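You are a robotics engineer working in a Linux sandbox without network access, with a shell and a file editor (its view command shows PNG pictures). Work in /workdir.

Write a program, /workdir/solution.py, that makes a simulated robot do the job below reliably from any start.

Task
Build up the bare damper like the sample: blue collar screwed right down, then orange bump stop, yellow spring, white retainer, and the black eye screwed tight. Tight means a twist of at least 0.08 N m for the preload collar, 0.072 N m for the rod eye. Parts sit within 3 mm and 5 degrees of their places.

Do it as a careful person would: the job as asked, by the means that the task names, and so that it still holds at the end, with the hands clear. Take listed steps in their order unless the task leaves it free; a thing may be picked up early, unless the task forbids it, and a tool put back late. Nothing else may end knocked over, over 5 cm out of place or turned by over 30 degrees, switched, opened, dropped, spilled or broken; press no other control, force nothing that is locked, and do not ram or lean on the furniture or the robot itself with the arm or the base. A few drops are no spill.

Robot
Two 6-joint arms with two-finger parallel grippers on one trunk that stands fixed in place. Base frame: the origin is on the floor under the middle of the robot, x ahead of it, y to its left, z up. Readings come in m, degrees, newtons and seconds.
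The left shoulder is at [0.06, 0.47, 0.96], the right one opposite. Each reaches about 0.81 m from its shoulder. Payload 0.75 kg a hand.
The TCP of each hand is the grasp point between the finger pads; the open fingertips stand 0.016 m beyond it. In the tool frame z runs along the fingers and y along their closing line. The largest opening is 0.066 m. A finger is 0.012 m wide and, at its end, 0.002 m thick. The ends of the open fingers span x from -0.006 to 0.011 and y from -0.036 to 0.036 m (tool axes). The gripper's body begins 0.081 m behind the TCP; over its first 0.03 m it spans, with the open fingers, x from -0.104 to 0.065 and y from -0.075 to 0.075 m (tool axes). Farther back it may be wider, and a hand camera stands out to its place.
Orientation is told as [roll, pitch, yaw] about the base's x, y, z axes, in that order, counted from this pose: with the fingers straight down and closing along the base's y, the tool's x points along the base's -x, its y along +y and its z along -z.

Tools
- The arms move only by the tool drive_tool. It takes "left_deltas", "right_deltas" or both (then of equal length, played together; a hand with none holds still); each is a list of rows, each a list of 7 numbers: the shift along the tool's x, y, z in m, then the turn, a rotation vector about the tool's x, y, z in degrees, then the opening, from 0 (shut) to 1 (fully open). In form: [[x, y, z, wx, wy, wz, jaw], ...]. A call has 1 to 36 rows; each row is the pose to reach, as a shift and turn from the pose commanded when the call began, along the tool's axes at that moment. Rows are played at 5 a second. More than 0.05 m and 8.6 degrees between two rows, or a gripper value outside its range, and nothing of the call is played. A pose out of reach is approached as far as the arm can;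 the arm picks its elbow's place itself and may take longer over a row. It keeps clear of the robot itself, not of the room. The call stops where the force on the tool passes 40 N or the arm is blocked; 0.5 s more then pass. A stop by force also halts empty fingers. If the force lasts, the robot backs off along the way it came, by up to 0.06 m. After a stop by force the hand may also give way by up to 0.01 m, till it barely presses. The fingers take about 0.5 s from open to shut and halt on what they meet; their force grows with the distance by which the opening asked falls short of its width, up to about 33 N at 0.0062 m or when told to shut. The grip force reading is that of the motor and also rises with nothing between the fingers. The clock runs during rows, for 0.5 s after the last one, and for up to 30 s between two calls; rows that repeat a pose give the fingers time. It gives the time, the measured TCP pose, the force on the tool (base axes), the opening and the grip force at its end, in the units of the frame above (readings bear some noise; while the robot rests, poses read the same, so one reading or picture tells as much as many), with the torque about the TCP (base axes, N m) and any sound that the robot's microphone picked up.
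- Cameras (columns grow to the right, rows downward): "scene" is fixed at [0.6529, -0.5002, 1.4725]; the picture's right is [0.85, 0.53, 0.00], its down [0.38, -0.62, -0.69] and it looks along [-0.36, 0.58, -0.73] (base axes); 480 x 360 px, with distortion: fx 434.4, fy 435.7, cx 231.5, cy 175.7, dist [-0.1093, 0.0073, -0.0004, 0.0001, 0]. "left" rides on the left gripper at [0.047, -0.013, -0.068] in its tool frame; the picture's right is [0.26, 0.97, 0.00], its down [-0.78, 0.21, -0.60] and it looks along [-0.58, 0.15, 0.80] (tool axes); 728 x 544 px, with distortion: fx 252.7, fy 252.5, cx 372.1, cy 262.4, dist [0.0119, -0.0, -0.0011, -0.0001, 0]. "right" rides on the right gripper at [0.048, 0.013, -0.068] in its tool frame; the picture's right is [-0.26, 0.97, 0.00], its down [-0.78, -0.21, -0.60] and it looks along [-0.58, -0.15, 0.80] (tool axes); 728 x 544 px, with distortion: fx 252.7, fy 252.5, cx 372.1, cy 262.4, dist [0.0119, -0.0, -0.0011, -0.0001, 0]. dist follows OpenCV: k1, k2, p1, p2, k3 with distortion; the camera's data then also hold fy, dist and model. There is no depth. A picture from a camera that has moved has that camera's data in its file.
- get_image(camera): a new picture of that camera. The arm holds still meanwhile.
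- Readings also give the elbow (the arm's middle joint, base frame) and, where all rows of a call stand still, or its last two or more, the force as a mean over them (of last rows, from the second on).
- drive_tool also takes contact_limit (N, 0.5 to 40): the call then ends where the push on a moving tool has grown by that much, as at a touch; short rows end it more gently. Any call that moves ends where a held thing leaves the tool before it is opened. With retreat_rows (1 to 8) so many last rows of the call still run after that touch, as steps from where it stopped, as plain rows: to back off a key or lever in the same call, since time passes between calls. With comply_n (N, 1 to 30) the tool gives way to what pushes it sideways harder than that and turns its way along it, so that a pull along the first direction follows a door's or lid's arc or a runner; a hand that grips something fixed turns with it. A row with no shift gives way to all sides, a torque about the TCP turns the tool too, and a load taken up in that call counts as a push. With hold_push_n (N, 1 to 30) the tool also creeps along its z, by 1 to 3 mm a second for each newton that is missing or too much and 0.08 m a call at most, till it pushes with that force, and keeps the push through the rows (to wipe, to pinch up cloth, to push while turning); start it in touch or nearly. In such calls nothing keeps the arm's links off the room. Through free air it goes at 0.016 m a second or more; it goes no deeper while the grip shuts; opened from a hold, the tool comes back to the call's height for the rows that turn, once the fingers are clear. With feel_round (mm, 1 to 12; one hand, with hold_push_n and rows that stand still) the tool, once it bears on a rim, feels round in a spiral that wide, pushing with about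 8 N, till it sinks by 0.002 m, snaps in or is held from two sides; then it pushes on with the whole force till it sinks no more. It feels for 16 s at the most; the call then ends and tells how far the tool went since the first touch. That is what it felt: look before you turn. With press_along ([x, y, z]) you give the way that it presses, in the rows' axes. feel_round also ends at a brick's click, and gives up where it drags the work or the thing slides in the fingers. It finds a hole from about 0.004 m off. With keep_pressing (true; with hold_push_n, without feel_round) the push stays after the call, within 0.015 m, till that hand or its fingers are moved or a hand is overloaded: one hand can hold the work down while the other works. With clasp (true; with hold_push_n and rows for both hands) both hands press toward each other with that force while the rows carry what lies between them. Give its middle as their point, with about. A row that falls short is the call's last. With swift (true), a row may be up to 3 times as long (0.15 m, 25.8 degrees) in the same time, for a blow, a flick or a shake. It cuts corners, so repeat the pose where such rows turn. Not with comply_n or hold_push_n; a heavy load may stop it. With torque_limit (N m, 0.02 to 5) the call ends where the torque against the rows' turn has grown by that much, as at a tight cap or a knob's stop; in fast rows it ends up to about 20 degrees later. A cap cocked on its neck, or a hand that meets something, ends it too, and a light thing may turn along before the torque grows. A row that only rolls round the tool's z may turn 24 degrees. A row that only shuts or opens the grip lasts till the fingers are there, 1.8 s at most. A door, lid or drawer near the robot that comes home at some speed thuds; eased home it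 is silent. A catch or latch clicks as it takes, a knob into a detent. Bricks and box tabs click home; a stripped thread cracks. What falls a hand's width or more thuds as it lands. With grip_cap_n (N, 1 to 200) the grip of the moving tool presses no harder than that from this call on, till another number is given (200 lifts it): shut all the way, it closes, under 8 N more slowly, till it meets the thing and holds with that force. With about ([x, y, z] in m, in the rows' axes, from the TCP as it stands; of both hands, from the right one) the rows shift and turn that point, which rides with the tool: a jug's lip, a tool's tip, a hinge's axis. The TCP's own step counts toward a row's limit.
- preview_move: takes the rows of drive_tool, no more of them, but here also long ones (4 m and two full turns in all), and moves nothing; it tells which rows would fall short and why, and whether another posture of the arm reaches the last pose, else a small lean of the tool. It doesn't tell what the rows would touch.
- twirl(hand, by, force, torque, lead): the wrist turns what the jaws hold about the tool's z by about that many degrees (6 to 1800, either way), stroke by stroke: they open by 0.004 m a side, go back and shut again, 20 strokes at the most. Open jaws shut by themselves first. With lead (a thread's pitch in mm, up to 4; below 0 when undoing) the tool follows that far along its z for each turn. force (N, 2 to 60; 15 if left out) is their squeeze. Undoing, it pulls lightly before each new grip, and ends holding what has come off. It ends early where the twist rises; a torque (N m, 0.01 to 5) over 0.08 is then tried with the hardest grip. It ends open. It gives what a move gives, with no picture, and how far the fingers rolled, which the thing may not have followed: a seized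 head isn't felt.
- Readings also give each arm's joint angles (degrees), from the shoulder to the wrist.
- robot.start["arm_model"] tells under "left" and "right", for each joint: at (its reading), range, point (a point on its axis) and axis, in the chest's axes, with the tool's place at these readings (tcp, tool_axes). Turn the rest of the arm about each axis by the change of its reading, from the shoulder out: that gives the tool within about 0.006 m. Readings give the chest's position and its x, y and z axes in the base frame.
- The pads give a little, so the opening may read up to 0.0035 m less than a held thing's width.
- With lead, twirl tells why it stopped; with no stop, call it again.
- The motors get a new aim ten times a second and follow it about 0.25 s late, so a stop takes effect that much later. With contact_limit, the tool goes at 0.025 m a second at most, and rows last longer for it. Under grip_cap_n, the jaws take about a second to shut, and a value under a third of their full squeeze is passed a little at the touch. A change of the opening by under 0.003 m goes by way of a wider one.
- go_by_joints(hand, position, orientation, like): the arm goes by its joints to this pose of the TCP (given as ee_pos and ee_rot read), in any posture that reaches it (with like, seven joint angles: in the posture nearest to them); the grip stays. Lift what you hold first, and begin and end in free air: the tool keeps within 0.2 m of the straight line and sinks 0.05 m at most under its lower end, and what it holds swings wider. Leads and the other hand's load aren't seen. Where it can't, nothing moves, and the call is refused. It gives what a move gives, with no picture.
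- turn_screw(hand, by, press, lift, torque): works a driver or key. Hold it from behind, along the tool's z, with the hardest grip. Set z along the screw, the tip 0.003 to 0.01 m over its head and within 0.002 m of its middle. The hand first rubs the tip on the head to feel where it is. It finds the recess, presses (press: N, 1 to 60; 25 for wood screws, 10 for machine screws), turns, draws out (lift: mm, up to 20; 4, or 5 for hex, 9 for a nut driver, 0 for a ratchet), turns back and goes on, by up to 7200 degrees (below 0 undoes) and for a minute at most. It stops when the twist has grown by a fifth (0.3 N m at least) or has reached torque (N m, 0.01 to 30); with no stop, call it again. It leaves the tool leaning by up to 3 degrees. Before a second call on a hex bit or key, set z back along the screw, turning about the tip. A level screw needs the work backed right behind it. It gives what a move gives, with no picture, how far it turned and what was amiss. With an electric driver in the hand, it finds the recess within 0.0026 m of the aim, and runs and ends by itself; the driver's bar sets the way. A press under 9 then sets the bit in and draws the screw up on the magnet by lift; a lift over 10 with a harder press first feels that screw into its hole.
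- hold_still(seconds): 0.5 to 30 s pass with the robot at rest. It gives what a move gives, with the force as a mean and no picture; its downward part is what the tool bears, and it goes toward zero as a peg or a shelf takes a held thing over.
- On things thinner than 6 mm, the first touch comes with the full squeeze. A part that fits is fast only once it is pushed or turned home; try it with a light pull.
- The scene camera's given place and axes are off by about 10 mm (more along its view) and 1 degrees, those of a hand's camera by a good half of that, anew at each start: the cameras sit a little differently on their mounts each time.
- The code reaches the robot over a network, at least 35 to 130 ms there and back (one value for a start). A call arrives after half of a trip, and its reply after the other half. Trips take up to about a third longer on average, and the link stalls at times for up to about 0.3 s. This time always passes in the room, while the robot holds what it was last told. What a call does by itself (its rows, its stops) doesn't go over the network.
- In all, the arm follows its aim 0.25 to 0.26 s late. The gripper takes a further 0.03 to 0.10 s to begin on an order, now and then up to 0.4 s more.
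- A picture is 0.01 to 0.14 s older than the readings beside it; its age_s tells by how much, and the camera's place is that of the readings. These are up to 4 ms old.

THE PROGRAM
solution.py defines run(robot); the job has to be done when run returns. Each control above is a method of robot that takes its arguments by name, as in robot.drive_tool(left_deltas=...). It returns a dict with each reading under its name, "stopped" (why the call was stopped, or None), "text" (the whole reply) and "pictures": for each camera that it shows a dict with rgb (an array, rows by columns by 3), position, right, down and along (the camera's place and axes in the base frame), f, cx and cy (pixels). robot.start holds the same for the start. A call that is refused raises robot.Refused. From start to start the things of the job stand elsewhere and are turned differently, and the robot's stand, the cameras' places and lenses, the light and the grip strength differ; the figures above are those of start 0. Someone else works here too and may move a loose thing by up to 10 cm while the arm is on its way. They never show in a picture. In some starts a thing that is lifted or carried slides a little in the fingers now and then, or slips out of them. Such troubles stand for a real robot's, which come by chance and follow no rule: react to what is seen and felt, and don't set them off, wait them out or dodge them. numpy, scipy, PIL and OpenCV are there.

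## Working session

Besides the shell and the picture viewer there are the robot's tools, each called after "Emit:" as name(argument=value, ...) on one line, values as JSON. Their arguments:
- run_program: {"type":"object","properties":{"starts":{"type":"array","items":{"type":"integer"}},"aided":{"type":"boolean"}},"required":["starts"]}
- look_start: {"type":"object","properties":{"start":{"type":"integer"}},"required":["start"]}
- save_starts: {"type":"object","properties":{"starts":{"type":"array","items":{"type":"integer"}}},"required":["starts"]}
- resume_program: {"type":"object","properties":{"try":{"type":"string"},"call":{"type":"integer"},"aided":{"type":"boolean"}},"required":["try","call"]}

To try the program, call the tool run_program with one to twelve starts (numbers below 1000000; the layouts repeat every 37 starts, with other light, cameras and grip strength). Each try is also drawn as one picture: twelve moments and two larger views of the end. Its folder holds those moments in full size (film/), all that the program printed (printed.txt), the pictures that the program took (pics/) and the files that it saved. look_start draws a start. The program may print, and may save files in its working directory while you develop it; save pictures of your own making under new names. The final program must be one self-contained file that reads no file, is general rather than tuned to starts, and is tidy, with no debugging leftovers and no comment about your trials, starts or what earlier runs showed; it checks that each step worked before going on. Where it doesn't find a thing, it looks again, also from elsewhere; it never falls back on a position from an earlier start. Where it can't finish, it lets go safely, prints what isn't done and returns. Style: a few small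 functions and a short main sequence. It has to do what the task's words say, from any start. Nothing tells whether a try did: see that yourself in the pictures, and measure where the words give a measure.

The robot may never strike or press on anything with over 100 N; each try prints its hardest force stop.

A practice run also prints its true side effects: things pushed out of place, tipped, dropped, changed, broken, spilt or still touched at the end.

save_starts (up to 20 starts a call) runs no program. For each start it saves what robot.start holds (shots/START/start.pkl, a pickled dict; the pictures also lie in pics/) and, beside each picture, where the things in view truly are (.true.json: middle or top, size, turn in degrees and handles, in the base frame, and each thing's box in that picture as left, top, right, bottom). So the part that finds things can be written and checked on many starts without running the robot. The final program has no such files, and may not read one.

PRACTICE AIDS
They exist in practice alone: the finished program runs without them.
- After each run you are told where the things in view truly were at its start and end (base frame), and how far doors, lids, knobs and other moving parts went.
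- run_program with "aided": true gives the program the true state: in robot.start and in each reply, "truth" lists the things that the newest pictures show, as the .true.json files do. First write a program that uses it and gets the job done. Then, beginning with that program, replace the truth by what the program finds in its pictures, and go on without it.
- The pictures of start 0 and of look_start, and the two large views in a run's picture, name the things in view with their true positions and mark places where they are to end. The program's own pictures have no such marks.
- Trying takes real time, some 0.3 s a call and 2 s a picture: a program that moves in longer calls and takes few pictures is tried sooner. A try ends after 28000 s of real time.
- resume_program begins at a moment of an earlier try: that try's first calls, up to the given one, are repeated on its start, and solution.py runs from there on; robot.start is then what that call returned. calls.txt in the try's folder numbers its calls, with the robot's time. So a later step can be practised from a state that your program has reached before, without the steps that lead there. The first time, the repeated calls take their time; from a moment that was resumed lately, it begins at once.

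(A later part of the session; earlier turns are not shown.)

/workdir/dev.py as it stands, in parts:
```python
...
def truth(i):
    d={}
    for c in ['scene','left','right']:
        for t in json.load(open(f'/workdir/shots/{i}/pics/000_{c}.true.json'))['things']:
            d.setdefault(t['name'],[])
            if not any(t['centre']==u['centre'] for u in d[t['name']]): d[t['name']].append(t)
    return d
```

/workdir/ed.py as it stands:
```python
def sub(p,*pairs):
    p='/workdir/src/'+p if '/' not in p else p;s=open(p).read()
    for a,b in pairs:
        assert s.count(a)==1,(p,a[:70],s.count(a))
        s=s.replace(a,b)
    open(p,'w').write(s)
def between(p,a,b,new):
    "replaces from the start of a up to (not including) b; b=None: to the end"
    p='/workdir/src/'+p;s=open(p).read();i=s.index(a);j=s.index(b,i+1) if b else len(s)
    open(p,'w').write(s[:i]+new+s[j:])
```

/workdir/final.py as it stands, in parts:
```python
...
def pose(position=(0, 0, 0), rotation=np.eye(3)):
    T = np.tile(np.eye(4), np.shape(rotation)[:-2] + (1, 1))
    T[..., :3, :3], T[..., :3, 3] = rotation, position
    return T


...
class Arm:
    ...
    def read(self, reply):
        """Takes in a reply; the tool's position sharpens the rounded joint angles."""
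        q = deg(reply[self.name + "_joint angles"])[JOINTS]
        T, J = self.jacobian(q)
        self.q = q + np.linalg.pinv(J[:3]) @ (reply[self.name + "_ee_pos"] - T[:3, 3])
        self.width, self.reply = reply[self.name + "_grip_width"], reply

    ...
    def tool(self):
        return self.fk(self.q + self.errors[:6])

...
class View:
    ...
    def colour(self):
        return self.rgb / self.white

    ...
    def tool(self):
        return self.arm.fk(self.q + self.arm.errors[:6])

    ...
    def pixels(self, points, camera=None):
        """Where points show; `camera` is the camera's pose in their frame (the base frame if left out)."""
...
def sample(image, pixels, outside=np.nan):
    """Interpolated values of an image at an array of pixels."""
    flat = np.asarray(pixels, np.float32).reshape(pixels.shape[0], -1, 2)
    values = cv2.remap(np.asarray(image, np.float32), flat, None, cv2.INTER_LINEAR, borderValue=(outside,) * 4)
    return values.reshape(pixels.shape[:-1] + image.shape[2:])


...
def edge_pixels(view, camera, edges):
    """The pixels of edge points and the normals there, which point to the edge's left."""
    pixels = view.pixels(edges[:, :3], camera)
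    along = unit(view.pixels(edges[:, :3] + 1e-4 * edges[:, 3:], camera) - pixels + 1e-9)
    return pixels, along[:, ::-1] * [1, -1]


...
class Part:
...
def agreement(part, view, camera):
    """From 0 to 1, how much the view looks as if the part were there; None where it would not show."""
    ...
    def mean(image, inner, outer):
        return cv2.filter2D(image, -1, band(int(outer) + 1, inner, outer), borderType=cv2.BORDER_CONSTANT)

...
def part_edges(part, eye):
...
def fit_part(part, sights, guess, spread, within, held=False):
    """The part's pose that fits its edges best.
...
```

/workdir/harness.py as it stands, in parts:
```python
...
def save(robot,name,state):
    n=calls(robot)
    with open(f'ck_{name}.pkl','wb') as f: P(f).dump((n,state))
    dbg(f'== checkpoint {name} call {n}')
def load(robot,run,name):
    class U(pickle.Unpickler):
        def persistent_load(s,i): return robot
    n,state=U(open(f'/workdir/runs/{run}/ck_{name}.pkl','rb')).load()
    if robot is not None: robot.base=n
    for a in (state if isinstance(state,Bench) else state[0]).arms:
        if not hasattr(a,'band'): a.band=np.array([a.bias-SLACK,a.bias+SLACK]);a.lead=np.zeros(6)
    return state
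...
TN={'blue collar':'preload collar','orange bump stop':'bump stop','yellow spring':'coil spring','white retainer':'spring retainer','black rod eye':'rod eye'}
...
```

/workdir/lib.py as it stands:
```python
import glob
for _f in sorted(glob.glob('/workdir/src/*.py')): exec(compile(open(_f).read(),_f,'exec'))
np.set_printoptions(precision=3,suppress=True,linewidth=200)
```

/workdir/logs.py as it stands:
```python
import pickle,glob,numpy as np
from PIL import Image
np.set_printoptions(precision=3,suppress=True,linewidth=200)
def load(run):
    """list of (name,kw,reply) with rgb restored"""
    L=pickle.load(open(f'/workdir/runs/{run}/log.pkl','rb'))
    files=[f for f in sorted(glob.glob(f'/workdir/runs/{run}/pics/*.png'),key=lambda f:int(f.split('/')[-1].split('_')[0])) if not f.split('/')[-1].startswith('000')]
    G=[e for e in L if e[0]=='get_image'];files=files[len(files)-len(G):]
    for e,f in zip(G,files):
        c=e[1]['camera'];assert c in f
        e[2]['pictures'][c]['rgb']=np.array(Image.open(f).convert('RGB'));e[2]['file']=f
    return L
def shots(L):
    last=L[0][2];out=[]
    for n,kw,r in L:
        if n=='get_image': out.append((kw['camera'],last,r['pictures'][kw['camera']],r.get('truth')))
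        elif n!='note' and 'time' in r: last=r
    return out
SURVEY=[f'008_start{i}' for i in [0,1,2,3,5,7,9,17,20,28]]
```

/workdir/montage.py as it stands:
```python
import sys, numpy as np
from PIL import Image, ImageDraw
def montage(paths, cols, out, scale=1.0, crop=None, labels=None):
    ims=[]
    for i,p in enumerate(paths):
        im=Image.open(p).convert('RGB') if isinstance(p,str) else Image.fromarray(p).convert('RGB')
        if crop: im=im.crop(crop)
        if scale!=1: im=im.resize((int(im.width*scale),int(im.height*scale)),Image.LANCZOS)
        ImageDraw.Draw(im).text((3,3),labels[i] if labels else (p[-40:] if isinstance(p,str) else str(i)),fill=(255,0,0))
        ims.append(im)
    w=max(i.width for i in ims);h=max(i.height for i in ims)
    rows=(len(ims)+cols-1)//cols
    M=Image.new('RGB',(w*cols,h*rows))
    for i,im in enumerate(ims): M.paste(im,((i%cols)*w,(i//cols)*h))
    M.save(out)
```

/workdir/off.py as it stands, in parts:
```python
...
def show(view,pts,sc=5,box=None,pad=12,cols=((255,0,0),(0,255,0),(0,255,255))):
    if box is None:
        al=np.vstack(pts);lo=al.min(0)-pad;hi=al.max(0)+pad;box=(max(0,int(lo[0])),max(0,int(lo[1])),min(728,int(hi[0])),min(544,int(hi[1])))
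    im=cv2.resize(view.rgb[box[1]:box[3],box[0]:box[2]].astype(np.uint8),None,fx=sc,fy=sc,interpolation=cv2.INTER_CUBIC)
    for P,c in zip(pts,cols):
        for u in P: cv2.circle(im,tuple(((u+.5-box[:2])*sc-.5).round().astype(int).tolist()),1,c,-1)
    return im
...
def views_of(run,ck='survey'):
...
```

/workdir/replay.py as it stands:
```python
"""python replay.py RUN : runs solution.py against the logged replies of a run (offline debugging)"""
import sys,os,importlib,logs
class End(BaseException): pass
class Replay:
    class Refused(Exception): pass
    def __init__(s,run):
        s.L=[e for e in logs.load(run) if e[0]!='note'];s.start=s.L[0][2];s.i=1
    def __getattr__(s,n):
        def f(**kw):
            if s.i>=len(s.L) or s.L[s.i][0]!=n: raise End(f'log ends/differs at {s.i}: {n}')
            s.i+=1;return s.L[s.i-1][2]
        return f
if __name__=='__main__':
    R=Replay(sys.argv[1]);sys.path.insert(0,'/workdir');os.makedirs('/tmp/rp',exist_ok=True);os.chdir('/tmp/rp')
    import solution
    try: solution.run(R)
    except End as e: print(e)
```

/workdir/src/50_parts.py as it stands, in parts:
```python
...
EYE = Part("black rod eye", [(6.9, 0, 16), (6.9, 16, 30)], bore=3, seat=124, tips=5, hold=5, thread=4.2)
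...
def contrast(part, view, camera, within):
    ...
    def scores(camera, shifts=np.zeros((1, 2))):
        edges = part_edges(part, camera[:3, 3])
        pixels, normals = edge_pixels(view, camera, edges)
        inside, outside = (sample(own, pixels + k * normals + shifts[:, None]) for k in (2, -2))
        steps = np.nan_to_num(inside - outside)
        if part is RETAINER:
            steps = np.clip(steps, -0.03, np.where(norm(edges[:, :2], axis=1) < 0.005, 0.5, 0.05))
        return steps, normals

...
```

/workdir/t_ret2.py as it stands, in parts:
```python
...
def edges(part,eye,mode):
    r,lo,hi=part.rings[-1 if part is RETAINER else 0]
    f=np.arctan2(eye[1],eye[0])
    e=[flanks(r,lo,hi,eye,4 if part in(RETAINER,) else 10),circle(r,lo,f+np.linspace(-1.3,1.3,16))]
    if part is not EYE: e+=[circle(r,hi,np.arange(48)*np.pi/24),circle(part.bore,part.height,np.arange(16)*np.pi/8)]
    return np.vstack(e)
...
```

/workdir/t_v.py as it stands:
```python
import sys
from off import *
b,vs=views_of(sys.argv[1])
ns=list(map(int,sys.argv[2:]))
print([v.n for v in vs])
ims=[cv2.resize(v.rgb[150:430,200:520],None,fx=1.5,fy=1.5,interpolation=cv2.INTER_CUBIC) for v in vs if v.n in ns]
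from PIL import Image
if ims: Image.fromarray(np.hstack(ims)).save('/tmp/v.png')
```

```bash
cd /workdir; cat runs/027_start16/dbg.txt | grep -vE "stroke|peck|twist" | tail -70; ls runs/027_start16; ls runs/027_start16/pics | tail -30
```

```text
  in hand 2.1 [-0.6  0.5  2.6] 3.1 E[-6.2  1.7 -1.1] t1/1
  in hand -0.4 [ 0.  -0.2 -0.2] 2.9 E[-5.8  1.1 -1.1] t2/1
  sway 0.3 [ -0.5  -0.2 123.6] T[485 -40 880] y-91 t1
  down [-0.3  0.6 89.4] T[485 -40 846] y-61 t1
  seen -1.5 -2.6 T[485 -40 844] y-61 t0
yellow spring plan 1.64 left 35 -55 [-85. -15.]
  place [0.98] E[-7.3  3.6  0.7] t0/0
  place [0.98 0.98] E[-7.5  3.9  0.8] t0/0
  place [0.96 0.99 0.97] E[-7.5  3.8  0.5] t0/0
  grip [-0.6  0.2  0.1 -2.  -5.3  3. ] 0.0289
  in hand 0.5 [ 0.2 -0.1  0.6] 0.6 E[-7.4  3.4  1.7] t1/2
  in hand -0.5 [ 0.3  0.2 -0.5] 0.2 E[-6.   3.4  1.2] t0/0
  in hand 0.0 [-0.2 -0.2  0. ] 0.2 E[-6.   3.1  0.6] t0/0
  in hand -0.5 [-1.5  0.4 -0.2] -0.0 E[-6.6  4.   0.4] t1/0
  down [-0.  -1.3 47.5] T[486 -41 834] y13 t5
  seen 0.5 -2.2 T[484 -39 833] y13 t0
white retainer plan 0.03 right 25 42 [-24. 116.]
  place [1.] E[-5.8  1.   0.4] t0/0
  place [1. 1.] E[-5.6  1.2 -0.3] t0/0
  place [1.   1.   0.96] E[-5.4  1.4 -0.8] t0/0
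  grip [-4.   4.6 -0.3  2.9 -7.2  9.7] 0.0314
  in hand 0.7 [0.  0.6 0.6] 0.3 E[-5.7  2.  -1. ] t2/2
  in hand -0.3 [-0.  -0.3 -0.3] -0.0 E[-6.   1.4 -1. ] t1/1
  sway 0.6 [ -0.7   0.1 124.2] T[485 -40 880] y95 t3
  seen -0.2 -0.2 T[485 -40 869] y125 t0
black rod eye set out 2.33 0.05 left 25 [ 0.38 -0.02  0.75]
  place [0.49] E[ 1.5 -1.6  0.3] t0/0
  place [0.98 0.97] E[-5.2  1.8 -1.9] t0/0
  place [0.98 0.96 0.91] E[-5.3  1.8 -1.6] t0/0
  grip [ 0.4 -0.3  1.4 -3.2 -6.3  5. ] 0.0133
  in hand 0.0 [-0.5  0.2  0.6] 2.0 E[-5.3  1.6 -0.8] t1/2
black rod eye plan 0.25 right 25 70 [-24. 116.]
  place [0.44] E[-1.7  7.4  0.2] t0/0
  place [0.39 0.48] E[-0.7  8.7  0.4] t0/0
The black rod eye: it is not where it was.
!! call 343 black rod eye: it is not where it was hand z0.8037 T[386 -22 765] y23 t0
  stock black rod eye 0.93 E[-5.  2.  0.] t0/0
black rod eye plan 0.25 right 25 70 [-24. 116.]
  place [0.44] E[-2.   7.   0.6] t0/0
  place [0.4  0.48] E[-0.9  8.1  0.4] t0/0
The black rod eye: it is not where it was.
!! call 385 black rod eye: it is not where it was hand z0.8043 T[386 -22 765] y23 t0
  stock black rod eye 0.89 E[-5.  2.  0.] t0/0
black rod eye plan 0.25 right 25 70 [-24. 116.]
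  place [0.45] E[-2.4  7.   0.2] t0/0
  place [0.35 0.46] E[-0.8  8.9  0.5] t0/0
The black rod eye: it is not where it was.
!! call 427 black rod eye: it is not where it was hand z0.802 T[386 -22 765] y23 t0
  stock black rod eye 0.83 E[-5.  3.  0.] t0/0
black rod eye plan 0.25 right 25 70 [-24. 116.]
  place [0.45] E[-2.1  6.5  0.2] t0/0
  place [0.4 0.5] E[-1.4  7.6  0.5] t0/0
  place [0.21 0.29 0.39] E[ 2.6 13.5  0. ] t0/0
The black rod eye: it is not where it was.
!! call 471 black rod eye: it is not where it was hand z0.7851 T[386 -22 765] y23 t0
  stock black rod eye 0.93 E[-5.  2.  0.] t0/0
black rod eye plan 0.25 right 25 70 [-24. 116.]
  place [0.45] E[-2.   7.   0.4] t0/0
  place [0.4  0.49] E[-1.3  8.1  0.8] t0/0
The black rod eye: it is not where it was.
!! call 513 black rod eye: it is not where it was hand z0.804 T[386 -22 765] y23 t0
  stock black rod eye 0.9 E[-5.  2.  0.] t0/0
black rod eye plan 0.25 right 25 70 [-24. 116.]
  place [0.46] E[-2.   7.1  0.4] t0/0
  place [0.41 0.48] E[-1.1  8.2  0.6] t0/0
  place [0.22 0.28 0.37] E[ 3.1 13.9  1. ] t0/0
The black rod eye: it is not where it was.
!! call 556 black rod eye: it is not where it was hand z0.7831 T[386 -22 765] y23 t0
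  stock black rod eye 0.85 E[-5.  2.  0.] t0/0
Stopped: the black rod eye could not be put on. Not done: black rod eye.
calls.txt
ck_survey.pkl
dbg.txt
film
film.png
log.pkl
looks.pkl
pics
printed.txt
solution.py
615_right.json
615_right.png
617_right.json
617_right.png
619_right.json
619_right.png
621_right.json
621_right.png
623_right.json
623_right.png
625_right.json
625_right.png
627_right.json
627_right.png
631_left.json
631_left.png
633_left.json
633_left.png
635_left.json
635_left.png
637_left.json
637_left.png
639_left.json
639_left.png
641_left.json
641_left.png
643_left.json
643_left.png
645_left.json
645_left.png
```

```bash
cd /workdir; cat > t_eye.py <<'E'
import sys
from off import *
from PIL import Image
b,vs=views_of(sys.argv[1])
ns=list(map(int,sys.argv[2:]))
print([v.n for v in vs][-60:])
ims=[]
for v in vs:
    if v.n not in ns: continue
    t=v.truth['rod eye'];g=np.array([-0.005,0.002,0])
    P=pose((*(np.array(t['centre'])+g)[:2],TABLE))
    F=fit_part(EYE,[(v,v.camera)],P,ON_TABLE,0.012)
    print(v.n,t['yaw'],(F[:3,3]-P[:3,3])*1000,agreement(EYE,v,inv(P)@v.camera),agreement(EYE,v,inv(F)@v.camera))
    pts=[v.pixels(part_edges(EYE,(inv(X)@v.camera)[:3,3])[:,:3],inv(X)@v.camera) for X in (P,F)]
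    c=pts[0].mean(0).astype(int)
    ims.append(show(v,pts,sc=4,box=(c[0]-45,c[1]-75,c[0]+45,c[1]+45)))
Image.fromarray(np.hstack(ims)).save('/tmp/v.png')
E
python t_eye.py 027_start16 341 343 383 385
```

```text
[455, 457, 459, 461, 466, 469, 471, 474, 476, 478, 480, 482, 484, 486, 488, 491, 493, 495, 497, 499, 501, 503, 505, 510, 513, 516, 518, 520, 522, 524, 526, 528, 530, 533, 535, 537, 539, 541, 543, 545, 547, 552, 554, 556, 559, 561, 563, 565, 567, 569, 571, 573, 576, 578, 580, 582, 584, 586, 588, 590]
341 23.0 [3.326 5.422 0.21 ] 0.71518373 0.4449773
343 23.0 [-0.897 -0.985 -0.816] 0.7952961 0.83413285
385 23.0 [-0.786 -1.114 -0.706] 0.7744351 0.82131946
```

View /tmp/v.png

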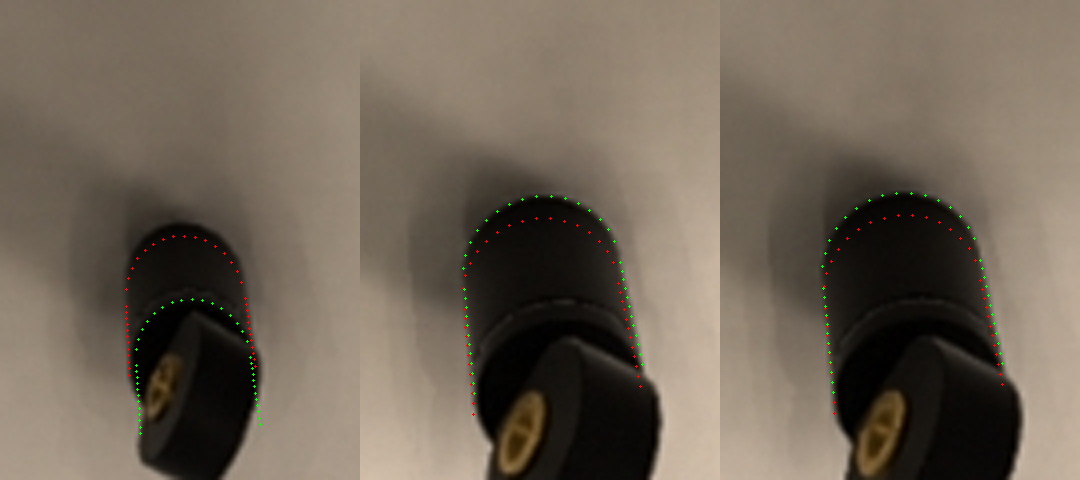

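```bash
cd /workdir; ls runs | tail -50 | tr '\n' ' '; cat logs.py; cat t_dump.py; cat rec.py
```

```text
008_start3 008_start5 008_start7 008_start9 009_start0 010_start0 011_start0 012_start0 013_start0 014_start0 015_start0 016_start0 017_start0 018_start0 019_start0 020_start0 021_start0 022_start0 022_start1 022_start2 022_start3 022_start5 022_start7 023_start2 024_start1 024_start2 025_start0 025_start10 025_start11 025_start12 025_start4 025_start6 025_start7 025_start8 026_start10 026_start13 026_start14 026_start2 026_start30 026_start33 026_start4 026_start6 027_start15 027_start16 027_start18 027_start19 027_start2 027_start21 027_start22 027_start23 import pickle,glob,numpy as np
from PIL import Image
np.set_printoptions(precision=3,suppress=True,linewidth=200)
def load(run):
    """list of (name,kw,reply) with rgb restored"""
    L=pickle.load(open(f'/workdir/runs/{run}/log.pkl','rb'))
    files=[f for f in sorted(glob.glob(f'/workdir/runs/{run}/pics/*.png'),key=lambda f:int(f.split('/')[-1].split('_')[0])) if not f.split('/')[-1].startswith('000')]
    G=[e for e in L if e[0]=='get_image'];files=files[len(files)-len(G):]
    for e,f in zip(G,files):
        c=e[1]['camera'];assert c in f
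        e[2]['pictures'][c]['rgb']=np.array(Image.open(f).convert('RGB'));e[2]['file']=f
    return L
def shots(L):
    last=L[0][2];out=[]
    for n,kw,r in L:
        if n=='get_image': out.append((kw['camera'],last,r['pictures'][kw['camera']],r.get('truth')))
        elif n!='note' and 'time' in r: last=r
    return out
SURVEY=[f'008_start{i}' for i in [0,1,2,3,5,7,9,17,20,28]]
"""dump the looks over the damper with the true in-hand pose (from truth) to /tmp/inhand.pkl"""
from off import *
import harness,glob
from harness import getpart,TN
out=[]
for run in sys.argv[1:]:
    b,vs=views_of(run);V={v.n:v for v in vs}
    looks=[];f=open(f'runs/{run}/looks.pkl','rb')
    while True:
        try: looks.append(pickle.load(f))
        except EOFError: break
    C=b.calibration;foot=C.stand(0)[:3,3]
    dam=[v.truth['preload collar']['centre'] for v in vs if 'preload collar' in v.truth and .79<v.truth['preload collar']['centre'][2]<.793]
    dam=np.mean(dam,axis=0) if dam else None
    for l in looks:
        part=getpart(l['part']);v=V.get(l['n']);P=l['tool']@l['after']
        if v is None or l['truth'] is None or dam is None: continue
        true=None
        if np.linalg.norm(P[:2,3]-foot[:2])<0.012:
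            C.covers[0]=[(p.radius,p.seat,p.seat+p.height) for p in PARTS[:PARTS.index(part)]]
            h=P[2,3]-TABLE
            S=C.sight(v,[(part.radius,h,h+part.height)]);ft=carry(S,(h-0.012)*UP)-(h-0.012)*UP
            T=P.copy();T[:3,3]=ft+np.array(l['truth']['centre'])-[*dam[:2],TABLE]-P[:3,2]*(0.037 if part is SPRING else part.height/2)
            true=inv(l['tool'])@T
        out.append(dict(l,run=run,view=v,true=true))
with open('/tmp/inhand.pkl','wb') as f:
    class P_(pickle.Pickler):
        def persistent_id(s,o): return None
    pickle.dump(out,f)
print(len(out))
import pickle, os
class Rec:
    """dev wrapper: logs all calls (without rgb)"""
    def __init__(s,robot):
        s.r=robot;s.start=robot.start;s.Refused=robot.Refused;s.log=[('start',{},s.strip(robot.start))];s.truth=robot.start.get('truth')
    def strip(s,r):
        r=dict(r)
        if r.get('pictures'): r['pictures']={c:{k:v for k,v in p.items() if k!='rgb'} for c,p in r['pictures'].items()}
        return r
    def __getattr__(s,n):
        f=getattr(s.r,n)
        def g(**kw):
            try: r=f(**kw)
            except s.Refused as e:
                s.log.append((n,kw,{'refused':str(e)}));raise
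            if r.get('truth') is not None: s.truth=r['truth']
            s.log.append((n,kw,s.strip(r)));return r
        return g
    def note(s,*a): s.log.append(('note',{},a))
    def save(s): pickle.dump(s.log,open('log.pkl','wb'))
```

```bash
cd /workdir; cat > t_picks.py <<'E'
"""dump the views of all picks to /tmp/picks_<part>.pkl"""
from off import *
import harness,glob,os
from harness import getpart,TN
out={p.name:[] for p in PARTS}
for run in sys.argv[1:]:
    run=os.path.basename(run)
    try: b,vs=views_of(run)
    except Exception as e: print(run,e);continue
    for part in PARTS:
        groups=[]
        for v in vs[16:]:
            t=v.truth.get(TN[part.name])
            if not t or t['tilt']>5 or t['centre'][2]>TABLE+part.height/2+0.004: continue
            T=v.tool
            if norm(T[:2,3]-t['centre'][:2])<0.03 and T[2,3]<TABLE+part.tips+0.11 and v.width>part.width+0.008:
                v.true=np.array(t['centre']);v.run=run;v.yaw=t['yaw']
                if groups and v.n-groups[-1][-1].n<13 and T[2,3]<groups[-1][-1].tool[2,3]: groups[-1].append(v)
                else: groups.append([v])
        out[part.name]+=groups
for k,g in out.items():
    pickle.dump(g,open(f'/tmp/picks_{k.split()[-1]}.pkl','wb'));print(k,len(g))
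E
time python t_picks.py runs/025_* runs/026_* runs/027_*; ls -la /tmp/picks_*
```

```text
blue collar 31
orange bump stop 28
yellow spring 30
white retainer 28
black rod eye 32
-rw-r--r-- 1 agent agent 500592291 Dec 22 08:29 /tmp/picks_collar.pkl
-rw-r--r-- 1 agent agent 434040063 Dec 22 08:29 /tmp/picks_eye.pkl
-rw-r--r-- 1 agent agent 435198758 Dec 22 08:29 /tmp/picks_retainer.pkl
-rw-r--r-- 1 agent agent 461373109 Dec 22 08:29 /tmp/picks_spring.pkl
-rw-r--r-- 1 agent agent 466113539 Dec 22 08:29 /tmp/picks_stop.pkl
real	0m28.960s
user	0m25.353s
sys	0m3.128s
```

```bash
cd /workdir; cat > t_pickfit.py <<'E'
from off import *
import harness,lib
from harness import getpart
name=sys.argv[1];part=[p for p in PARTS if p.name.endswith(name)][0]
G=pickle.load(open(f'/tmp/picks_{name}.pkl','rb'))
rng=np.random.default_rng(0)
for g in G:
    t=g[0].true;res=[];ms=[]
    for k in range(6):
        place=pose((*(t[:2]+rng.uniform(-.007,.007,2)+[-.002,0]),TABLE));e=[]
        for i,within in zip(range(len(g)),(0.012,0.008,0.005)):
            place=fit_part(part,[(v,v.camera) for v in g[:i+1]],place,ON_TABLE,within)
            e.append((place[:2,3]-t[:2])*1000)
            if i==0: ms.append(agreement(part,g[0],inv(place)@g[0].camera) or 0)
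        res.append(e)
    res=np.array(res);ref=np.median(res[:,-1],axis=0)
    print(g[0].run,g[0].n,len(g),ref.round(1),'dev first',abs(res[:,0]-ref).max().round(1),'last',abs(res[:,-1]-ref).max().round(1),'agree',np.round([min(ms),max(ms)],2),np.round([agreement(part,v,inv(place)@v.camera) or 0 for v in g],2))
E
time python t_pickfit.py eye
```

```text
025_start0 321 3 [-4.   1.8] dev first 0.3 last 0.0 agree [0.85 0.85] [0.84 0.71 0.67]
025_start11 357 3 [ 3.2 -0.8] dev first 4.9 last 0.1 agree [0.3 1. ] [1.   0.99 0.99]
025_start12 253 3 [2.9 1.9] dev first 0.4 last 0.0 agree [0.75 0.75] [0.74 0.72 0.47]
025_start4 236 3 [8.3 3.8] dev first 0.1 last 0.0 agree [0.98 0.98] [0.97 0.95 0.92]
025_start6 304 3 [0.  0.7] dev first 0.2 last 0.0 agree [0.82 0.82] [0.82 0.85 0.87]
025_start7 262 3 [ 1.3 -2.7] dev first 6.0 last 0.0 agree [0.49 0.98] [0.98 0.95 0.93]
025_start8 289 3 [1.5 1.6] dev first 7.7 last 0.0 agree [0.46 0.94] [0.92 0.83 0.83]
026_start10 444 3 [1.  4.9] dev first 6.5 last 0.0 agree [0.5  0.95] [0.95 0.81 0.73]
026_start13 284 3 [ 0.4 -4.7] dev first 6.9 last 0.0 agree [0.54 0.97] [0.96 0.92 0.83]
026_start14 242 2 [4.  1.7] dev first 0.5 last 0.0 agree [0.54 0.54] [0.53 0.47]
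026_start14 285 3 [4.3 1.4] dev first 0.5 last 0.0 agree [0.65 0.65] [0.63 0.6  0.59]
026_start30 313 3 [-1.8  1.1] dev first 0.4 last 0.0 agree [0.76 0.76] [0.75 0.73 0.55]
026_start33 319 3 [-6.1  3. ] dev first 0.2 last 0.0 agree [0.83 0.83] [0.8  0.78 0.82]
026_start4 373 3 [8.9 3.5] dev first 0.6 last 0.0 agree [0.97 0.97] [0.95 0.95 0.9 ]
026_start6 418 3 [0.3 1.4] dev first 7.7 last 0.0 agree [0.45 0.92] [0.93 0.87 0.88]
027_start15 312 2 [1.3 1.6] dev first 6.3 last 8.9 agree [0.46 0.91] [0.93 0.81]
027_start15 353 3 [2.9 9.4] dev first 8.2 last 8.4 agree [0.47 0.93] [0.92 0.82 0.69]
027_start15 397 2 [1.4 0.9] dev first 7.2 last 9.9 agree [0.46 0.93] [0.91 0.82]
027_start15 440 3 [1.3 1. ] dev first 7.0 last 0.0 agree [0.46 0.92] [0.93 0.83 0.7 ]
027_start16 317 3 [-5.3  1.8] dev first 6.8 last 0.0 agree [0.49 0.98] [0.98 0.96 0.91]
027_start16 341 2 [-0.7  8.7] dev first 7.4 last 7.5 agree [0.44 0.8 ] [0.8  0.83]
027_start16 382 2 [-0.9  8.1] dev first 7.0 last 7.0 agree [0.44 0.8 ] [0.4  0.48]
027_start16 424 2 [-0.8  8.9] dev first 7.8 last 7.6 agree [0.45 0.79] [0.35 0.46]
027_start16 466 3 [ 2.6 13.5] dev first 7.1 last 0.0 agree [0.45 0.45] [0.21 0.29 0.39]
027_start16 510 2 [-1.3  8.1] dev first 7.1 last 7.2 agree [0.45 0.79] [0.4  0.49]
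027_start16 552 3 [ 3.1 13.9] dev first 12.8 last 12.5 agree [0.46 0.78] [0.79 0.83 0.83]
027_start18 300 3 [ 1.  -3.9] dev first 0.2 last 0.0 agree [0.9 0.9] [0.89 0.84 0.78]
027_start19 298 3 [ 6.5 -0. ] dev first 7.4 last 0.0 agree [0.44 0.9 ] [0.9  0.88 0.9 ]
027_start2 390 3 [-0.7 -6.9] dev first 3.8 last 0.0 agree [0.62 1.  ] [1.   0.98 0.97]
027_start2 422 3 [ 1.1 -4. ] dev first 0.3 last 0.0 agree [0.9 0.9] [0.89 0.92 0.93]
027_start21 262 3 [-4.  -2.1] dev first 8.0 last 0.0 agree [0.36 0.95] [0.97 0.63 0.5 ]
027_start22 279 3 [-3.8 -2.5] dev first 0.2 last 0.0 agree [0.87 0.87] [0.87 0.91 0.73]
real	0m23.894s
user	0m22.664s
sys	0m1.380s
```

```bash
cd /workdir; for f in "0.15, 0.7" "0.15, 0.45" "0.2, 0.4" "0.1, 0.35"; do sed -i -E "s/np.clip\(grey, [0-9.]+, [0-9.]+\)\)/np.clip(grey, $f))/" src/50_parts.py; echo "== $f"; python t_pickfit.py eye | awk '{print}' | grep -vE "first 0\.[0-9] last 0\.[0-9]"; done; python - <<'E'
from off import *
import harness
G=pickle.load(open('/tmp/picks_eye.pkl','rb'))
for g in G[::2]:
    v=g[-1];P=pose((*v.true[:2],TABLE))
    for v_ in g[:1]: P=fit_part(EYE,[(v_,v_.camera)],P,ON_TABLE,0.012)
    P=fit_part(EYE,[(x,x.camera) for x in g],P,ON_TABLE,0.005)
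    cam=inv(P)@v.camera;e=part_edges(EYE,cam[:3,3]);px,n=edge_pixels(v,cam,e);gr=v.colour.mean(axis=2)
    i,o=(sample(gr,(px+k*n)[None])[0] for k in (3,-3))
    print(v.run,np.percentile(i,[10,50,90]).round(2),np.percentile(o,[10,50,90]).round(2))
E
```

```text
== 0.15, 0.7
025_start11 357 3 [ 3.3 -0.9] dev first 3.1 last 0.1 agree [0.3 1. ] [1.   0.99 0.99]
026_start13 284 3 [ 0.4 -4.7] dev first 8.3 last 0.0 agree [0.48 0.97] [0.96 0.92 0.83]
027_start15 353 3 [1.5 1.2] dev first 6.9 last 0.0 agree [0.47 0.93] [0.92 0.82 0.69]
027_start19 298 3 [ 6.5 -0. ] dev first 7.4 last 0.0 agree [0.69 0.9 ] [0.9  0.88 0.9 ]
== 0.15, 0.45
026_start13 284 3 [ 0.4 -4.7] dev first 6.9 last 0.0 agree [0.54 0.97] [0.96 0.92 0.83]
027_start15 353 3 [1.5 1.2] dev first 6.9 last 0.0 agree [0.47 0.93] [0.92 0.82 0.69]
027_start19 298 3 [ 6.5 -0. ] dev first 7.4 last 0.0 agree [0.69 0.9 ] [0.9  0.88 0.9 ]
027_start2 390 3 [-0.7 -6.9] dev first 3.8 last 0.0 agree [0.62 1.  ] [1.   0.98 0.97]
== 0.2, 0.4
026_start13 284 3 [ 0.4 -4.7] dev first 8.3 last 0.0 agree [0.48 0.97] [0.96 0.92 0.83]
027_start15 353 3 [1.5 1.2] dev first 6.9 last 0.0 agree [0.47 0.93] [0.92 0.82 0.69]
027_start19 298 3 [ 6.5 -0. ] dev first 7.4 last 0.0 agree [0.69 0.9 ] [0.9  0.88 0.9 ]
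== 0.1, 0.35
025_start11 357 3 [ 3.2 -0.8] dev first 5.1 last 0.1 agree [0.5 1. ] [1.   0.99 0.99]
025_start7 262 3 [ 1.3 -2.7] dev first 5.9 last 0.0 agree [0.49 0.98] [0.98 0.95 0.93]
026_start10 444 3 [1.  4.9] dev first 6.5 last 0.0 agree [0.5  0.95] [0.95 0.81 0.73]
026_start13 284 3 [ 0.4 -4.7] dev first 6.9 last 0.0 agree [0.54 0.97] [0.96 0.92 0.83]
027_start15 312 2 [1.3 1.6] dev first 6.3 last 0.2 agree [0.46 0.91] [0.93 0.81]
027_start15 353 3 [1.5 1.2] dev first 6.9 last 0.0 agree [0.47 0.93] [0.92 0.82 0.69]
027_start15 440 3 [1.3 1. ] dev first 7.0 last 0.0 agree [0.46 0.92] [0.93 0.83 0.7 ]
027_start16 317 3 [-5.3  1.8] dev first 7.0 last 0.0 agree [0.38 0.98] [0.98 0.96 0.91]
027_start19 298 3 [ 6.5 -0. ] dev first 7.4 last 0.0 agree [0.69 0.9 ] [0.9  0.88 0.9 ]
027_start2 390 3 [-0.7 -6.9] dev first 3.8 last 0.0 agree [0.62 1.  ] [1.   0.98 0.97]
025_start0 [0.03 0.11 0.14] [0.47 0.53 0.73]
025_start12 [0.01 0.06 0.12] [0.25 0.37 0.82]
025_start6 [0.01 0.08 0.11] [0.37 0.51 0.82]
025_start8 [0.01 0.07 0.14] [0.29 0.62 0.8 ]
026_start13 [0.02 0.08 0.12] [0.37 0.46 0.67]
026_start14 [0.01 0.08 0.11] [0.23 0.81 0.92]
026_start33 [0.02 0.1  0.14] [0.31 0.8  0.96]
026_start6 [0.02 0.08 0.13] [0.37 0.56 0.78]
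027_start15 [0.02 0.12 0.18] [0.24 0.4  0.9 ]
027_start15 [0.02 0.11 0.18] [0.24 0.4  0.92]
027_start16 [0.04 0.16 0.23] [0.3  0.6  0.85]
027_start16 [0.04 0.14 0.22] [0.3  0.61 0.8 ]
027_start16 [0.03 0.15 0.22] [0.28 0.63 0.86]
027_start18 [0.02 0.08 0.11] [0.29 0.64 0.8 ]
027_start2 [0.07 0.15 0.24] [0.44 0.58 0.79]
027_start21 [0.02 0.09 0.14] [0.32 0.46 0.66]
```

```bash
cd /workdir; python - <<'E'
from ed import *
s=open('t_pickfit.py').read()
s=s.replace("t=g[0].true;res=[];ms=[]","""t=g[0].true;res=[];ms=[]
    c=[fit_part(part,[(v,v.camera) for v in g[::-1]],pose((*(t[:2]+o),TABLE)),ON_TABLE,0.008) for o in ((0,0),(.005,0),(-.005,0),(0,.005),(0,-.005))]
    c=max(c,key=lambda P:sum(agreement(part,v,inv(P)@v.camera) or 0 for v in g))[:2,3]""").replace("t[:2]+rng.uniform(-.007,.007,2)+[-.002,0]","c+rng.uniform(-.007,.007,2)").replace("ref=np.median(res[:,-1],axis=0)","ref=(c-t[:2])*1000")
open('t_pickfit.py','w').write(s)
sub('50_parts.py',("""np.where(norm(edges[:, :2], axis=1) < 0.005, 0.5, 0.05))
        return steps, normals""","""np.where(norm(edges[:, :2], axis=1) < 0.005, 0.5, 0.05))
        return np.minimum(steps, 0.6) if part is EYE else steps, normals"""))
E
for f in "0.15, 0.7" "0.12, 0.7" "0.18, 0.7"; do sed -i -E "s/np.clip\(grey, [0-9.]+, [0-9.]+\)\)/np.clip(grey, $f))/" src/50_parts.py; echo "== $f"; python t_pickfit.py eye | awk '{print}' | grep -vE "first 0\.[0-9] last 0\.[0-9]"; done
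```

```text
== 0.15, 0.7
027_start16 341 2 [-5.2  0. ] dev first 1.4 last 1.3 agree [0.8 0.8] [0.8  0.83]
027_start16 424 2 [-5.3 -1.5] dev first 2.7 last 2.8 agree [0.79 0.79] [0.81 0.82]
027_start16 552 3 [-4.7  0.1] dev first 1.0 last 1.2 agree [0.78 0.78] [0.79 0.83 0.83]
== 0.12, 0.7
027_start16 341 2 [-5.2  0. ] dev first 1.4 last 1.3 agree [0.8 0.8] [0.8  0.83]
027_start16 424 2 [-5.3 -1.5] dev first 2.7 last 2.8 agree [0.79 0.79] [0.81 0.82]
027_start16 466 3 [-5.8  0.9] dev first 5.6 last 0.0 agree [0.45 0.76] [0.75 0.84 0.84]
027_start16 552 3 [-4.7  0.1] dev first 1.0 last 1.2 agree [0.78 0.78] [0.79 0.83 0.83]
== 0.18, 0.7
027_start16 341 2 [-6.8 -1.4] dev first 2.8 last 2.7 agree [0.8 0.8] [0.8  0.83]
027_start16 424 2 [-5.3 -1.5] dev first 2.7 last 2.8 agree [0.79 0.79] [0.81 0.82]
027_start16 552 3 [-7.5 -3.1] dev first 4.2 last 4.4 agree [0.78 0.78] [0.79 0.83 0.83]
```

```bash
cd /workdir; sed -i -E "s/np.clip\(grey, [0-9.]+, [0-9.]+\)\)/np.clip(grey, 0.15, 0.7))/" src/50_parts.py; python - <<'E'
from off import *
import harness
from PIL import Image
G=pickle.load(open('/tmp/picks_eye.pkl','rb'))
ims=[]
for g in G:
    if g[0].run!='027_start16' or g[0].n not in (424,552): continue
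    t=g[0].true;P=pose((*(t[:2]+[-.005,.002]),TABLE))
    for i,within in zip(range(len(g)),(0.012,0.008,0.005)):
        P=fit_part(EYE,[(v,v.camera) for v in g[:i+1]],P,ON_TABLE,within);print((P[:3,3]-t)*1000)
    for v in g:
        pts=[v.pixels(part_edges(EYE,(inv(P)@v.camera)[:3,3])[:,:3],inv(P)@v.camera)]
        c=pts[0].mean(0).astype(int)
        ims.append(np.clip(show(v,pts,sc=3,box=(c[0]-45,c[1]-60,c[0]+45,c[1]+60))*1.5,0,255).astype(np.uint8))
Image.fromarray(np.hstack(ims)).save('/tmp/v.png')
E
```

```text
[ -6.004   1.173 -15.882]
[ -5.796   1.309 -16.542]
[ -5.752   1.099 -15.673]
[ -5.74    1.242 -16.255]
[ -5.661   1.347 -16.681]
```

View /tmp/v.png

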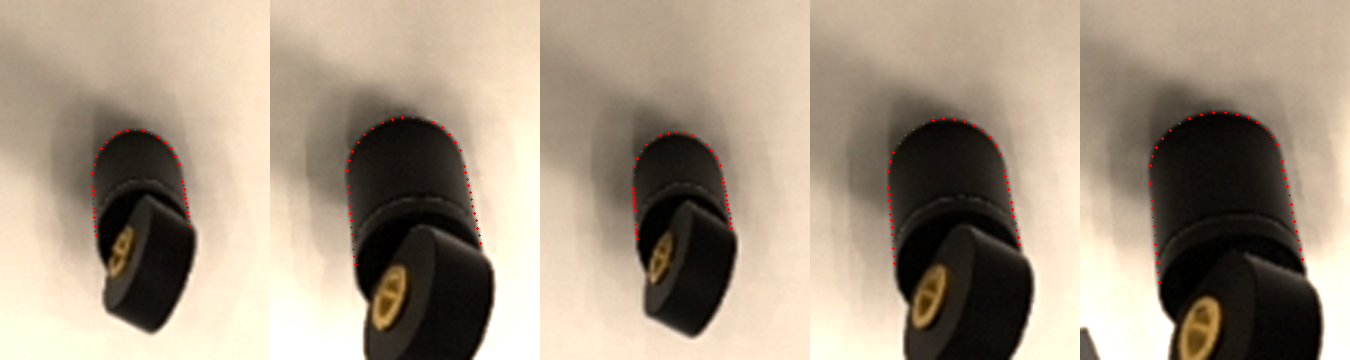

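```bash
cd /workdir; (python t_pickfit.py collar; python t_pickfit.py stop) > /tmp/a.txt & (python t_pickfit.py spring; python t_pickfit.py retainer) > /tmp/b.txt; wait; cat /tmp/a.txt /tmp/b.txt | grep -vE "first 0\.[0-9] last 0\.[0-9] agree \[(0\.[6-9]|1)"
```

```text
027_start2 219 3 [ 4.8 -1.1] dev first 16.8 last 27.5 agree [0.   0.34] [0.34 0.43 0.48]
025_start8 224 3 [-2.2  2.8] dev first 1.7 last 0.0 agree [1. 1.] [1.   0.88 0.89]
026_start10 229 3 [-1.4  5.3] dev first 1.1 last 0.0 agree [1. 1.] [1.   0.9  0.84]
026_start10 286 3 [-0.5  5.8] dev first 2.0 last 1.1 agree [0.99 0.99] [0.99 0.88 0.84]
026_start33 216 3 [-6.5  2.5] dev first 1.2 last 2.4 agree [1. 1.] [0.98 0.92 0.97]
027_start19 220 3 [ 3.4 -2.1] dev first 1.0 last 0.7 agree [0.85 0.85] [0.85 0.87 0.88]
027_start23 217 3 [-2.3  3.3] dev first 1.8 last 2.3 agree [0.93 0.94] [0.93 0.84 0.88]
025_start0 244 3 [-3.3  1.6] dev first 0.5 last 5.0 agree [1. 1.] [0. 0. 1.]
```

```bash
cd /workdir; grep -vE "stroke|peck|twist" runs/027_start23/dbg.txt | tail -32; python - <<'E'
import pickle,numpy as np
L=pickle.load(open('/workdir/runs/027_start23/log.pkl','rb'))
m=L[0][2]['arm_model']
for h in m: print(h,m[h]['range'],m[h]['at'])
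n=0
for name,kw,r in L[1:]:
    if name=='note': continue
    n+=1
    if 'text' in r and ('short' in r['text'] or 'reach' in r['text']): print(n,[l for l in r['text'].split('\n') if 'short' in l or 'reach' in l])
    if 'refused' in r: print(n,r)
E
```

```text
yellow spring plan 0.0 right 25 52 [-34. 116.]
  place [0.94] E[-0.6  5.1 -1.8] t0/0
  place [0.93 0.85] E[-0.3  5.5 -2. ] t0/0
  place [0.93 0.84 0.88] E[-0.4  5.6 -1.5] t0/0
  grip [-1.3 -1.4 -1.1 -2.7 -6.6  5.9] 0.0292
  in hand 1.5 [ 1.6 -0.2  1.1] -0.0 E[ 0.2  6.1 -1. ] t1/1
  in hand 0.0 [-0.2 -0.   0.1] 0.1 E[ 3.3  5.1 -2.2] t1/0
  in hand -0.5 [ 0.2 -0.2 -0.6] -0.5 E[ 3.6  5.1 -3. ] t0/0
  in hand -0.5 [-0.4  0.3  0.4] -0.1 E[ 2.6  5.4 -2.1] t0/1
  down [ 0.6  0.6 44.8] T[ 385 -190  833] y-27 t1
  seen -1.5 -4.9 T[ 385 -191  833] y-27 t0
white retainer set out 3.26 1.59 right 5 [ 0.26 -0.18  0.75]
  place [1.] E[ 4.5  5.4 -1.1] t0/0
  place [0.  0.1] E[-48.5 -38.2  -1.3] t0/0
The white retainer: it is not where it was.
!! call 250 white retainer: it is not where it was hand z0.7972 T[ 463 -236  754] y151 t0
  stock white retainer 0.91 E[2.  7.  0.5] t0/0
  stock black rod eye 0.83 E[2. 2. 0.] t0/0
white retainer set out 4.9 3.24 right 5 [ 0.26 -0.18  0.75]
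  place [1.] E[ 3.   6.6 -1.5] t0/0
  place [1. 1.] E[ 3.   6.7 -1.7] t0/0
  place [1. 1. 1.] E[ 3.1  6.9 -1.6] t0/0
  grip [-0.4  0.1  0.2  8.3 -7.3  1.4] 0.0306
  in hand -0.3 [0.1 1.1 0.7] 1.0 E[ 4.1  6.8 -2. ] t1/1
white retainer plan 0.5 right 25 10 [-34. 116.]
  place [1.] E[1.9 3.9 0.7] t0/0
  place [1. 1.] E[ 2.3  4.2 -0.2] t0/0
  place [1. 1. 1.] E[2.2 4.3 0. ] t0/0
  grip [ -2.3  -0.  -20.9  -8.9  10.4   2.9] 0.0
The white retainer: it is not in the fingers.
!! call 337 white retainer: it is not in the fingers hand z0.7918 T[ 262 -184  754] y-126 t0
Stopped: row 27 steps farther than a row can; nothing moved. Not done: white retainer, black rod eye.
left [[-175.0, 175.0], [-104.0, 70.0], [0.0, 0.0], [2.0, 178.0], [-175.0, 175.0], [-105.0, 126.0], [-175.0, 175.0]] [62.76, 31.64, 0.0, 48.24, 0.14, 100.99, 62.68]
right [[-175.0, 175.0], [-104.0, 70.0], [0.0, 0.0], [2.0, 178.0], [-175.0, 175.0], [-105.0, 126.0], [-175.0, 175.0]] [17.7, 1.83, 0.0, 83.34, 0.13, 95.38, 17.61]
315 ["right hand out of reach, approached as far as the arm can: row 3 (row 3: the arm would meet the robot's body; short by 0.009 m and 0.0 degrees)"]
316 ["right hand out of reach, approached as far as the arm can: row 1 (row 1: the arm would meet the robot's body; short by 0.013 m and 2.0 degrees)"]
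317 ["right hand out of reach, approached as far as the arm can: row 1 (row 1: the arm would meet the robot's body; short by 0.018 m and 3.0 degrees)"]
318 ["right hand out of reach, approached as far as the arm can: row 1 (row 1: the arm would meet the robot's body; short by 0.018 m and 3.0 degrees)"]
319 ["right hand out of reach, approached as far as the arm can: row 1 (row 1: the arm would meet the robot's body; short by 0.018 m and 3.0 degrees)"]
320 ["right hand out of reach, approached as far as the arm can: row 1 (row 1: the arm would meet the robot's body; short by 0.018 m and 3.0 degrees)"]
321 ["right hand out of reach, approached as far as the arm can: row 1 (row 1: the arm would meet the robot's body; short by 0.018 m and 3.0 degrees)"]
322 ["right hand out of reach, approached as far as the arm can: row 1 (row 1: the arm would meet the robot's body; short by 0.018 m and 3.0 degrees)"]
323 ["right hand out of reach, approached as far as the arm can: row 1 (row 1: the arm would meet the robot's body; short by 0.018 m and 3.0 degrees)"]
324 ["right hand out of reach, approached as far as the arm can: row 1 (row 1: the arm would meet the robot's body; short by 0.019 m and 3.0 degrees)"]
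325 ["right hand out of reach, approached as far as the arm can: row 1 (row 1: the arm would meet the robot's body; short by 0.018 m and 3.0 degrees)"]
327 ["right hand out of reach, approached as far as the arm can: row 1 (row 1: the arm would meet the robot's body; short by 0.025 m and 3.0 degrees)"]
328 ["right hand out of reach, approached as far as the arm can: row 1 (row 1: the arm would meet the robot's body; short by 0.029 m and 4.0 degrees)"]
329 ["right hand out of reach, approached as far as the arm can: row 1 (row 1: the arm would meet the robot's body; short by 0.028 m and 4.0 degrees)"]
330 ["right hand out of reach, approached as far as the arm can: row 1 (row 1: the arm would meet the robot's body; short by 0.028 m and 4.0 degrees)"]
331 ["right hand out of reach, approached as far as the arm can: row 1 (row 1: the arm would meet the robot's body; short by 0.029 m and 4.0 degrees)"]
332 ["right hand out of reach, approached as far as the arm can: row 1 (row 1: the arm would meet the robot's body; short by 0.028 m and 4.0 degrees)"]
333 ["right hand out of reach, approached as far as the arm can: row 1 (row 1: the arm would meet the robot's body; short by 0.029 m and 4.0 degrees)"]
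334 ["right hand out of reach, approached as far as the arm can: row 1 (row 1: the arm would meet the robot's body; short by 0.028 m and 4.0 degrees)"]
335 ["right hand out of reach, approached as far as the arm can: row 1 (row 1: the arm would meet the robot's body; short by 0.03 m and 4.0 degrees)"]
336 ["right hand out of reach, approached as far as the arm can: row 1 (row 1: the arm would meet the robot's body; short by 0.03 m and 4.0 degrees)"]
340 {'refused': 'row 27 steps farther than a row can; nothing moved'}
341 ['right hand out of reach, approached as far as the arm can: row 10 (row 10: joint 2 at its end (1 is at the shoulder); short by 0.03 m and 4.0 degrees)']
342 ['right hand out of reach, approached as far as the arm can: row 1 (row 1: joint 2 at its end (1 is at the shoulder); short by 0.039 m and 8.0 degrees)']
```

```bash
cd /workdir; grep -n "027_start2 " /tmp/a.txt /tmp/b.txt; grep -vE "stroke|peck|twist|in hand" runs/027_start2/dbg.txt | head -70; python t_v.py 027_start2 219 221 224 >/dev/null
```

```text
/tmp/a.txt:27:027_start2 39 3 [ 1.6 -5. ] dev first 0.4 last 0.0 agree [1. 1.] [1. 1. 1.]
/tmp/a.txt:55:027_start2 174 1 [ 1.6 -5. ] dev first 0.0 last 0.0 agree [1. 1.] [1.]
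/tmp/a.txt:56:027_start2 219 3 [ 4.8 -1.1] dev first 16.8 last 27.5 agree [0.   0.34] [0.34 0.43 0.48]
/tmp/b.txt:26:027_start2 219 1 [ 1.  -2.9] dev first 0.0 last 0.0 agree [0.98 0.98] [0.98]
/tmp/b.txt:27:027_start2 305 3 [ 0.6 -3.9] dev first 0.2 last 0.0 agree [1. 1.] [1.   0.94 0.99]
/tmp/b.txt:53:027_start2 352 3 [-1.7 -5.8] dev first 0.3 last 0.0 agree [1. 1.] [1.   1.   0.93]
  stock blue collar 0.88 E[ 0.  -6.   0.3] t0/0
  stock orange bump stop 0.99 E[ 1. -5.  0.] t0/0
  stock yellow spring 0.85 E[ 2. -6.  0.] t0/0
  stock white retainer 1.0 E[-3.  -6.   0.5] t0/0
  stock black rod eye 0.83 E[-1. -7.  0.] t0/0
== checkpoint survey call 34
blue collar plan 1.73 right 25 26 [ 3. 93.]
  place [1.] E[ 2.  -4.9 -0.7] t0/0
  place [1. 1.] E[ 1.7 -5.  -0.2] t0/0
  place [1. 1. 1.] E[ 1.6 -5.   0. ] t0/0
  grip [-1.6  1.7  0.7  7.1  0.3  4.3] 0.0332
  down [ 0.2 -0.1 42.2] T[485  10 797] y-150 t0
  seen -1.3 -4.6 T[485  10 792] y167 t0
orange bump stop plan 0.46 right 25 62 [ 3. 93.]
  place [1.] E[ 1.6 -5.  -0.3] t0/0
  place [0.27 0.  ] E[-92.  -52.5  -0.2] t0/0
The orange bump stop: it is not where it was.
!! call 181 orange bump stop: it is not where it was hand z0.8003 T[451 143 756] y-9 t0
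  stock orange bump stop 0.82 E[ 0. -6.  0.] t0/0
  stock yellow spring 0.73 E[ 2. -6.  0.] t0/0
  stock white retainer 1.0 E[-3.  -5.   0.5] t0/0
  stock black rod eye 0.91 E[-1. -6.  0.] t0/0
orange bump stop plan 0.95 left 25 -70 [-98.   2.]
  place [1.] E[ 1.9 -4.7  0.3] t0/0
  place [1. 1.] E[ 2.  -4.5  0.6] t0/0
  place [1. 1. 1.] E[ 2.  -4.6  0.4] t0/0
  grip [-0.6  0.8  0.3 -1.8 -6.8  2.6] 0.0156
  sway 0.7 [  0.1   0.  126.3] T[486  10 883] y-10 t1
  down [ 0.8 -0.6 99. ] T[485  10 856] y24 t1
  seen 7.0 7.0 T[485  10 844] y20 t0
The orange bump stop: it is not in the fingers.
!! call 254 orange bump stop: it is not in the fingers hand z0.8654 T[485  10 844] y21 t0
  stock orange bump stop 0.33 E[126.  81. -88.] t0/0
  stock yellow spring 0.89 E[ 2. -6.  0.] t0/0
  stock white retainer 1.0 E[-3.  -6.   0.5] t0/0
  stock black rod eye 0.86 E[-1. -7.  0.] t0/0
orange bump stop plan 0.38 left 25 None [-98.   2.]
  down [-0.2  0.3 85.8] T[485  10 844] y21 t0
  seen -0.5 -6.2 T[485  10 844] y21 t0
yellow spring plan 0.64 left 25 -42 [-83. -13.]
  place [1.] E[ 0.8 -4.   1.8] t0/0
  place [1.   0.95] E[ 0.8 -4.1  2. ] t0/0
  place [1.   0.94 0.99] E[ 0.6 -3.9  2. ] t0/0
  grip [ 0.3 -0.4  1.2 -5.9 -8.1  0.1] 0.0287
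  down [-0.   0.1 48.5] T[486   9 833] y-45 t1
  seen 0.8 -1.2 T[486  10 833] y-45 t0
white retainer plan 0.8 right 25 13 [ 3. 93.]
  place [1.] E[-2.  -5.8  0.7] t0/0
  place [1. 1.] E[-1.8 -5.8  0.3] t0/0
  place [1.   1.   0.93] E[-1.7 -5.8  0.1] t0/0
  grip [-1.7 -0.1 -0.   4.1 -2.6 -0.6] 0.0309
  sway 0.9 [ -0.5  -0.1 124. ] T[485  10 879] y21 t1
  seen 0.3 -0.0 T[485  10 870] y-8 t0
black rod eye set out 3.73 1.39 right 5 [0.34 0.02 0.75]
  place [0.62] E[ 3.1 -9.8  0.2] t0/0
  place [0.99 0.98] E[-0.7 -6.8 -0.9] t0/0
  place [1.   0.98 0.97] E[-0.7 -6.9 -1. ] t0/0
  grip [ 0.8  0.9  2.   6.8 -5.8  0.7] 0.0127
black rod eye plan 1.13 left 25 -58 [-98.   2.]
  place [0.9] E[ 1.  -4.3 -1.3] t0/0
  place [0.89 0.92] E[ 1.  -4.  -0.7] t0/0
  place [0.89 0.92 0.93] E[ 1.1 -4.  -0.7] t0/0
  grip [-0.4  0.5 -0.2 -5.7 -3.8 -2.8] 0.0135
  sway 0.1 [  0.4  -0.4 126.3] T[485  10 893] y-13 t0
  down [  0.2  -0.3 128.4] T[485  10 894] y-12 t0
  seen -0.8 -4.5 T[485  10 889] y-121 t0
The damper is built up.
```

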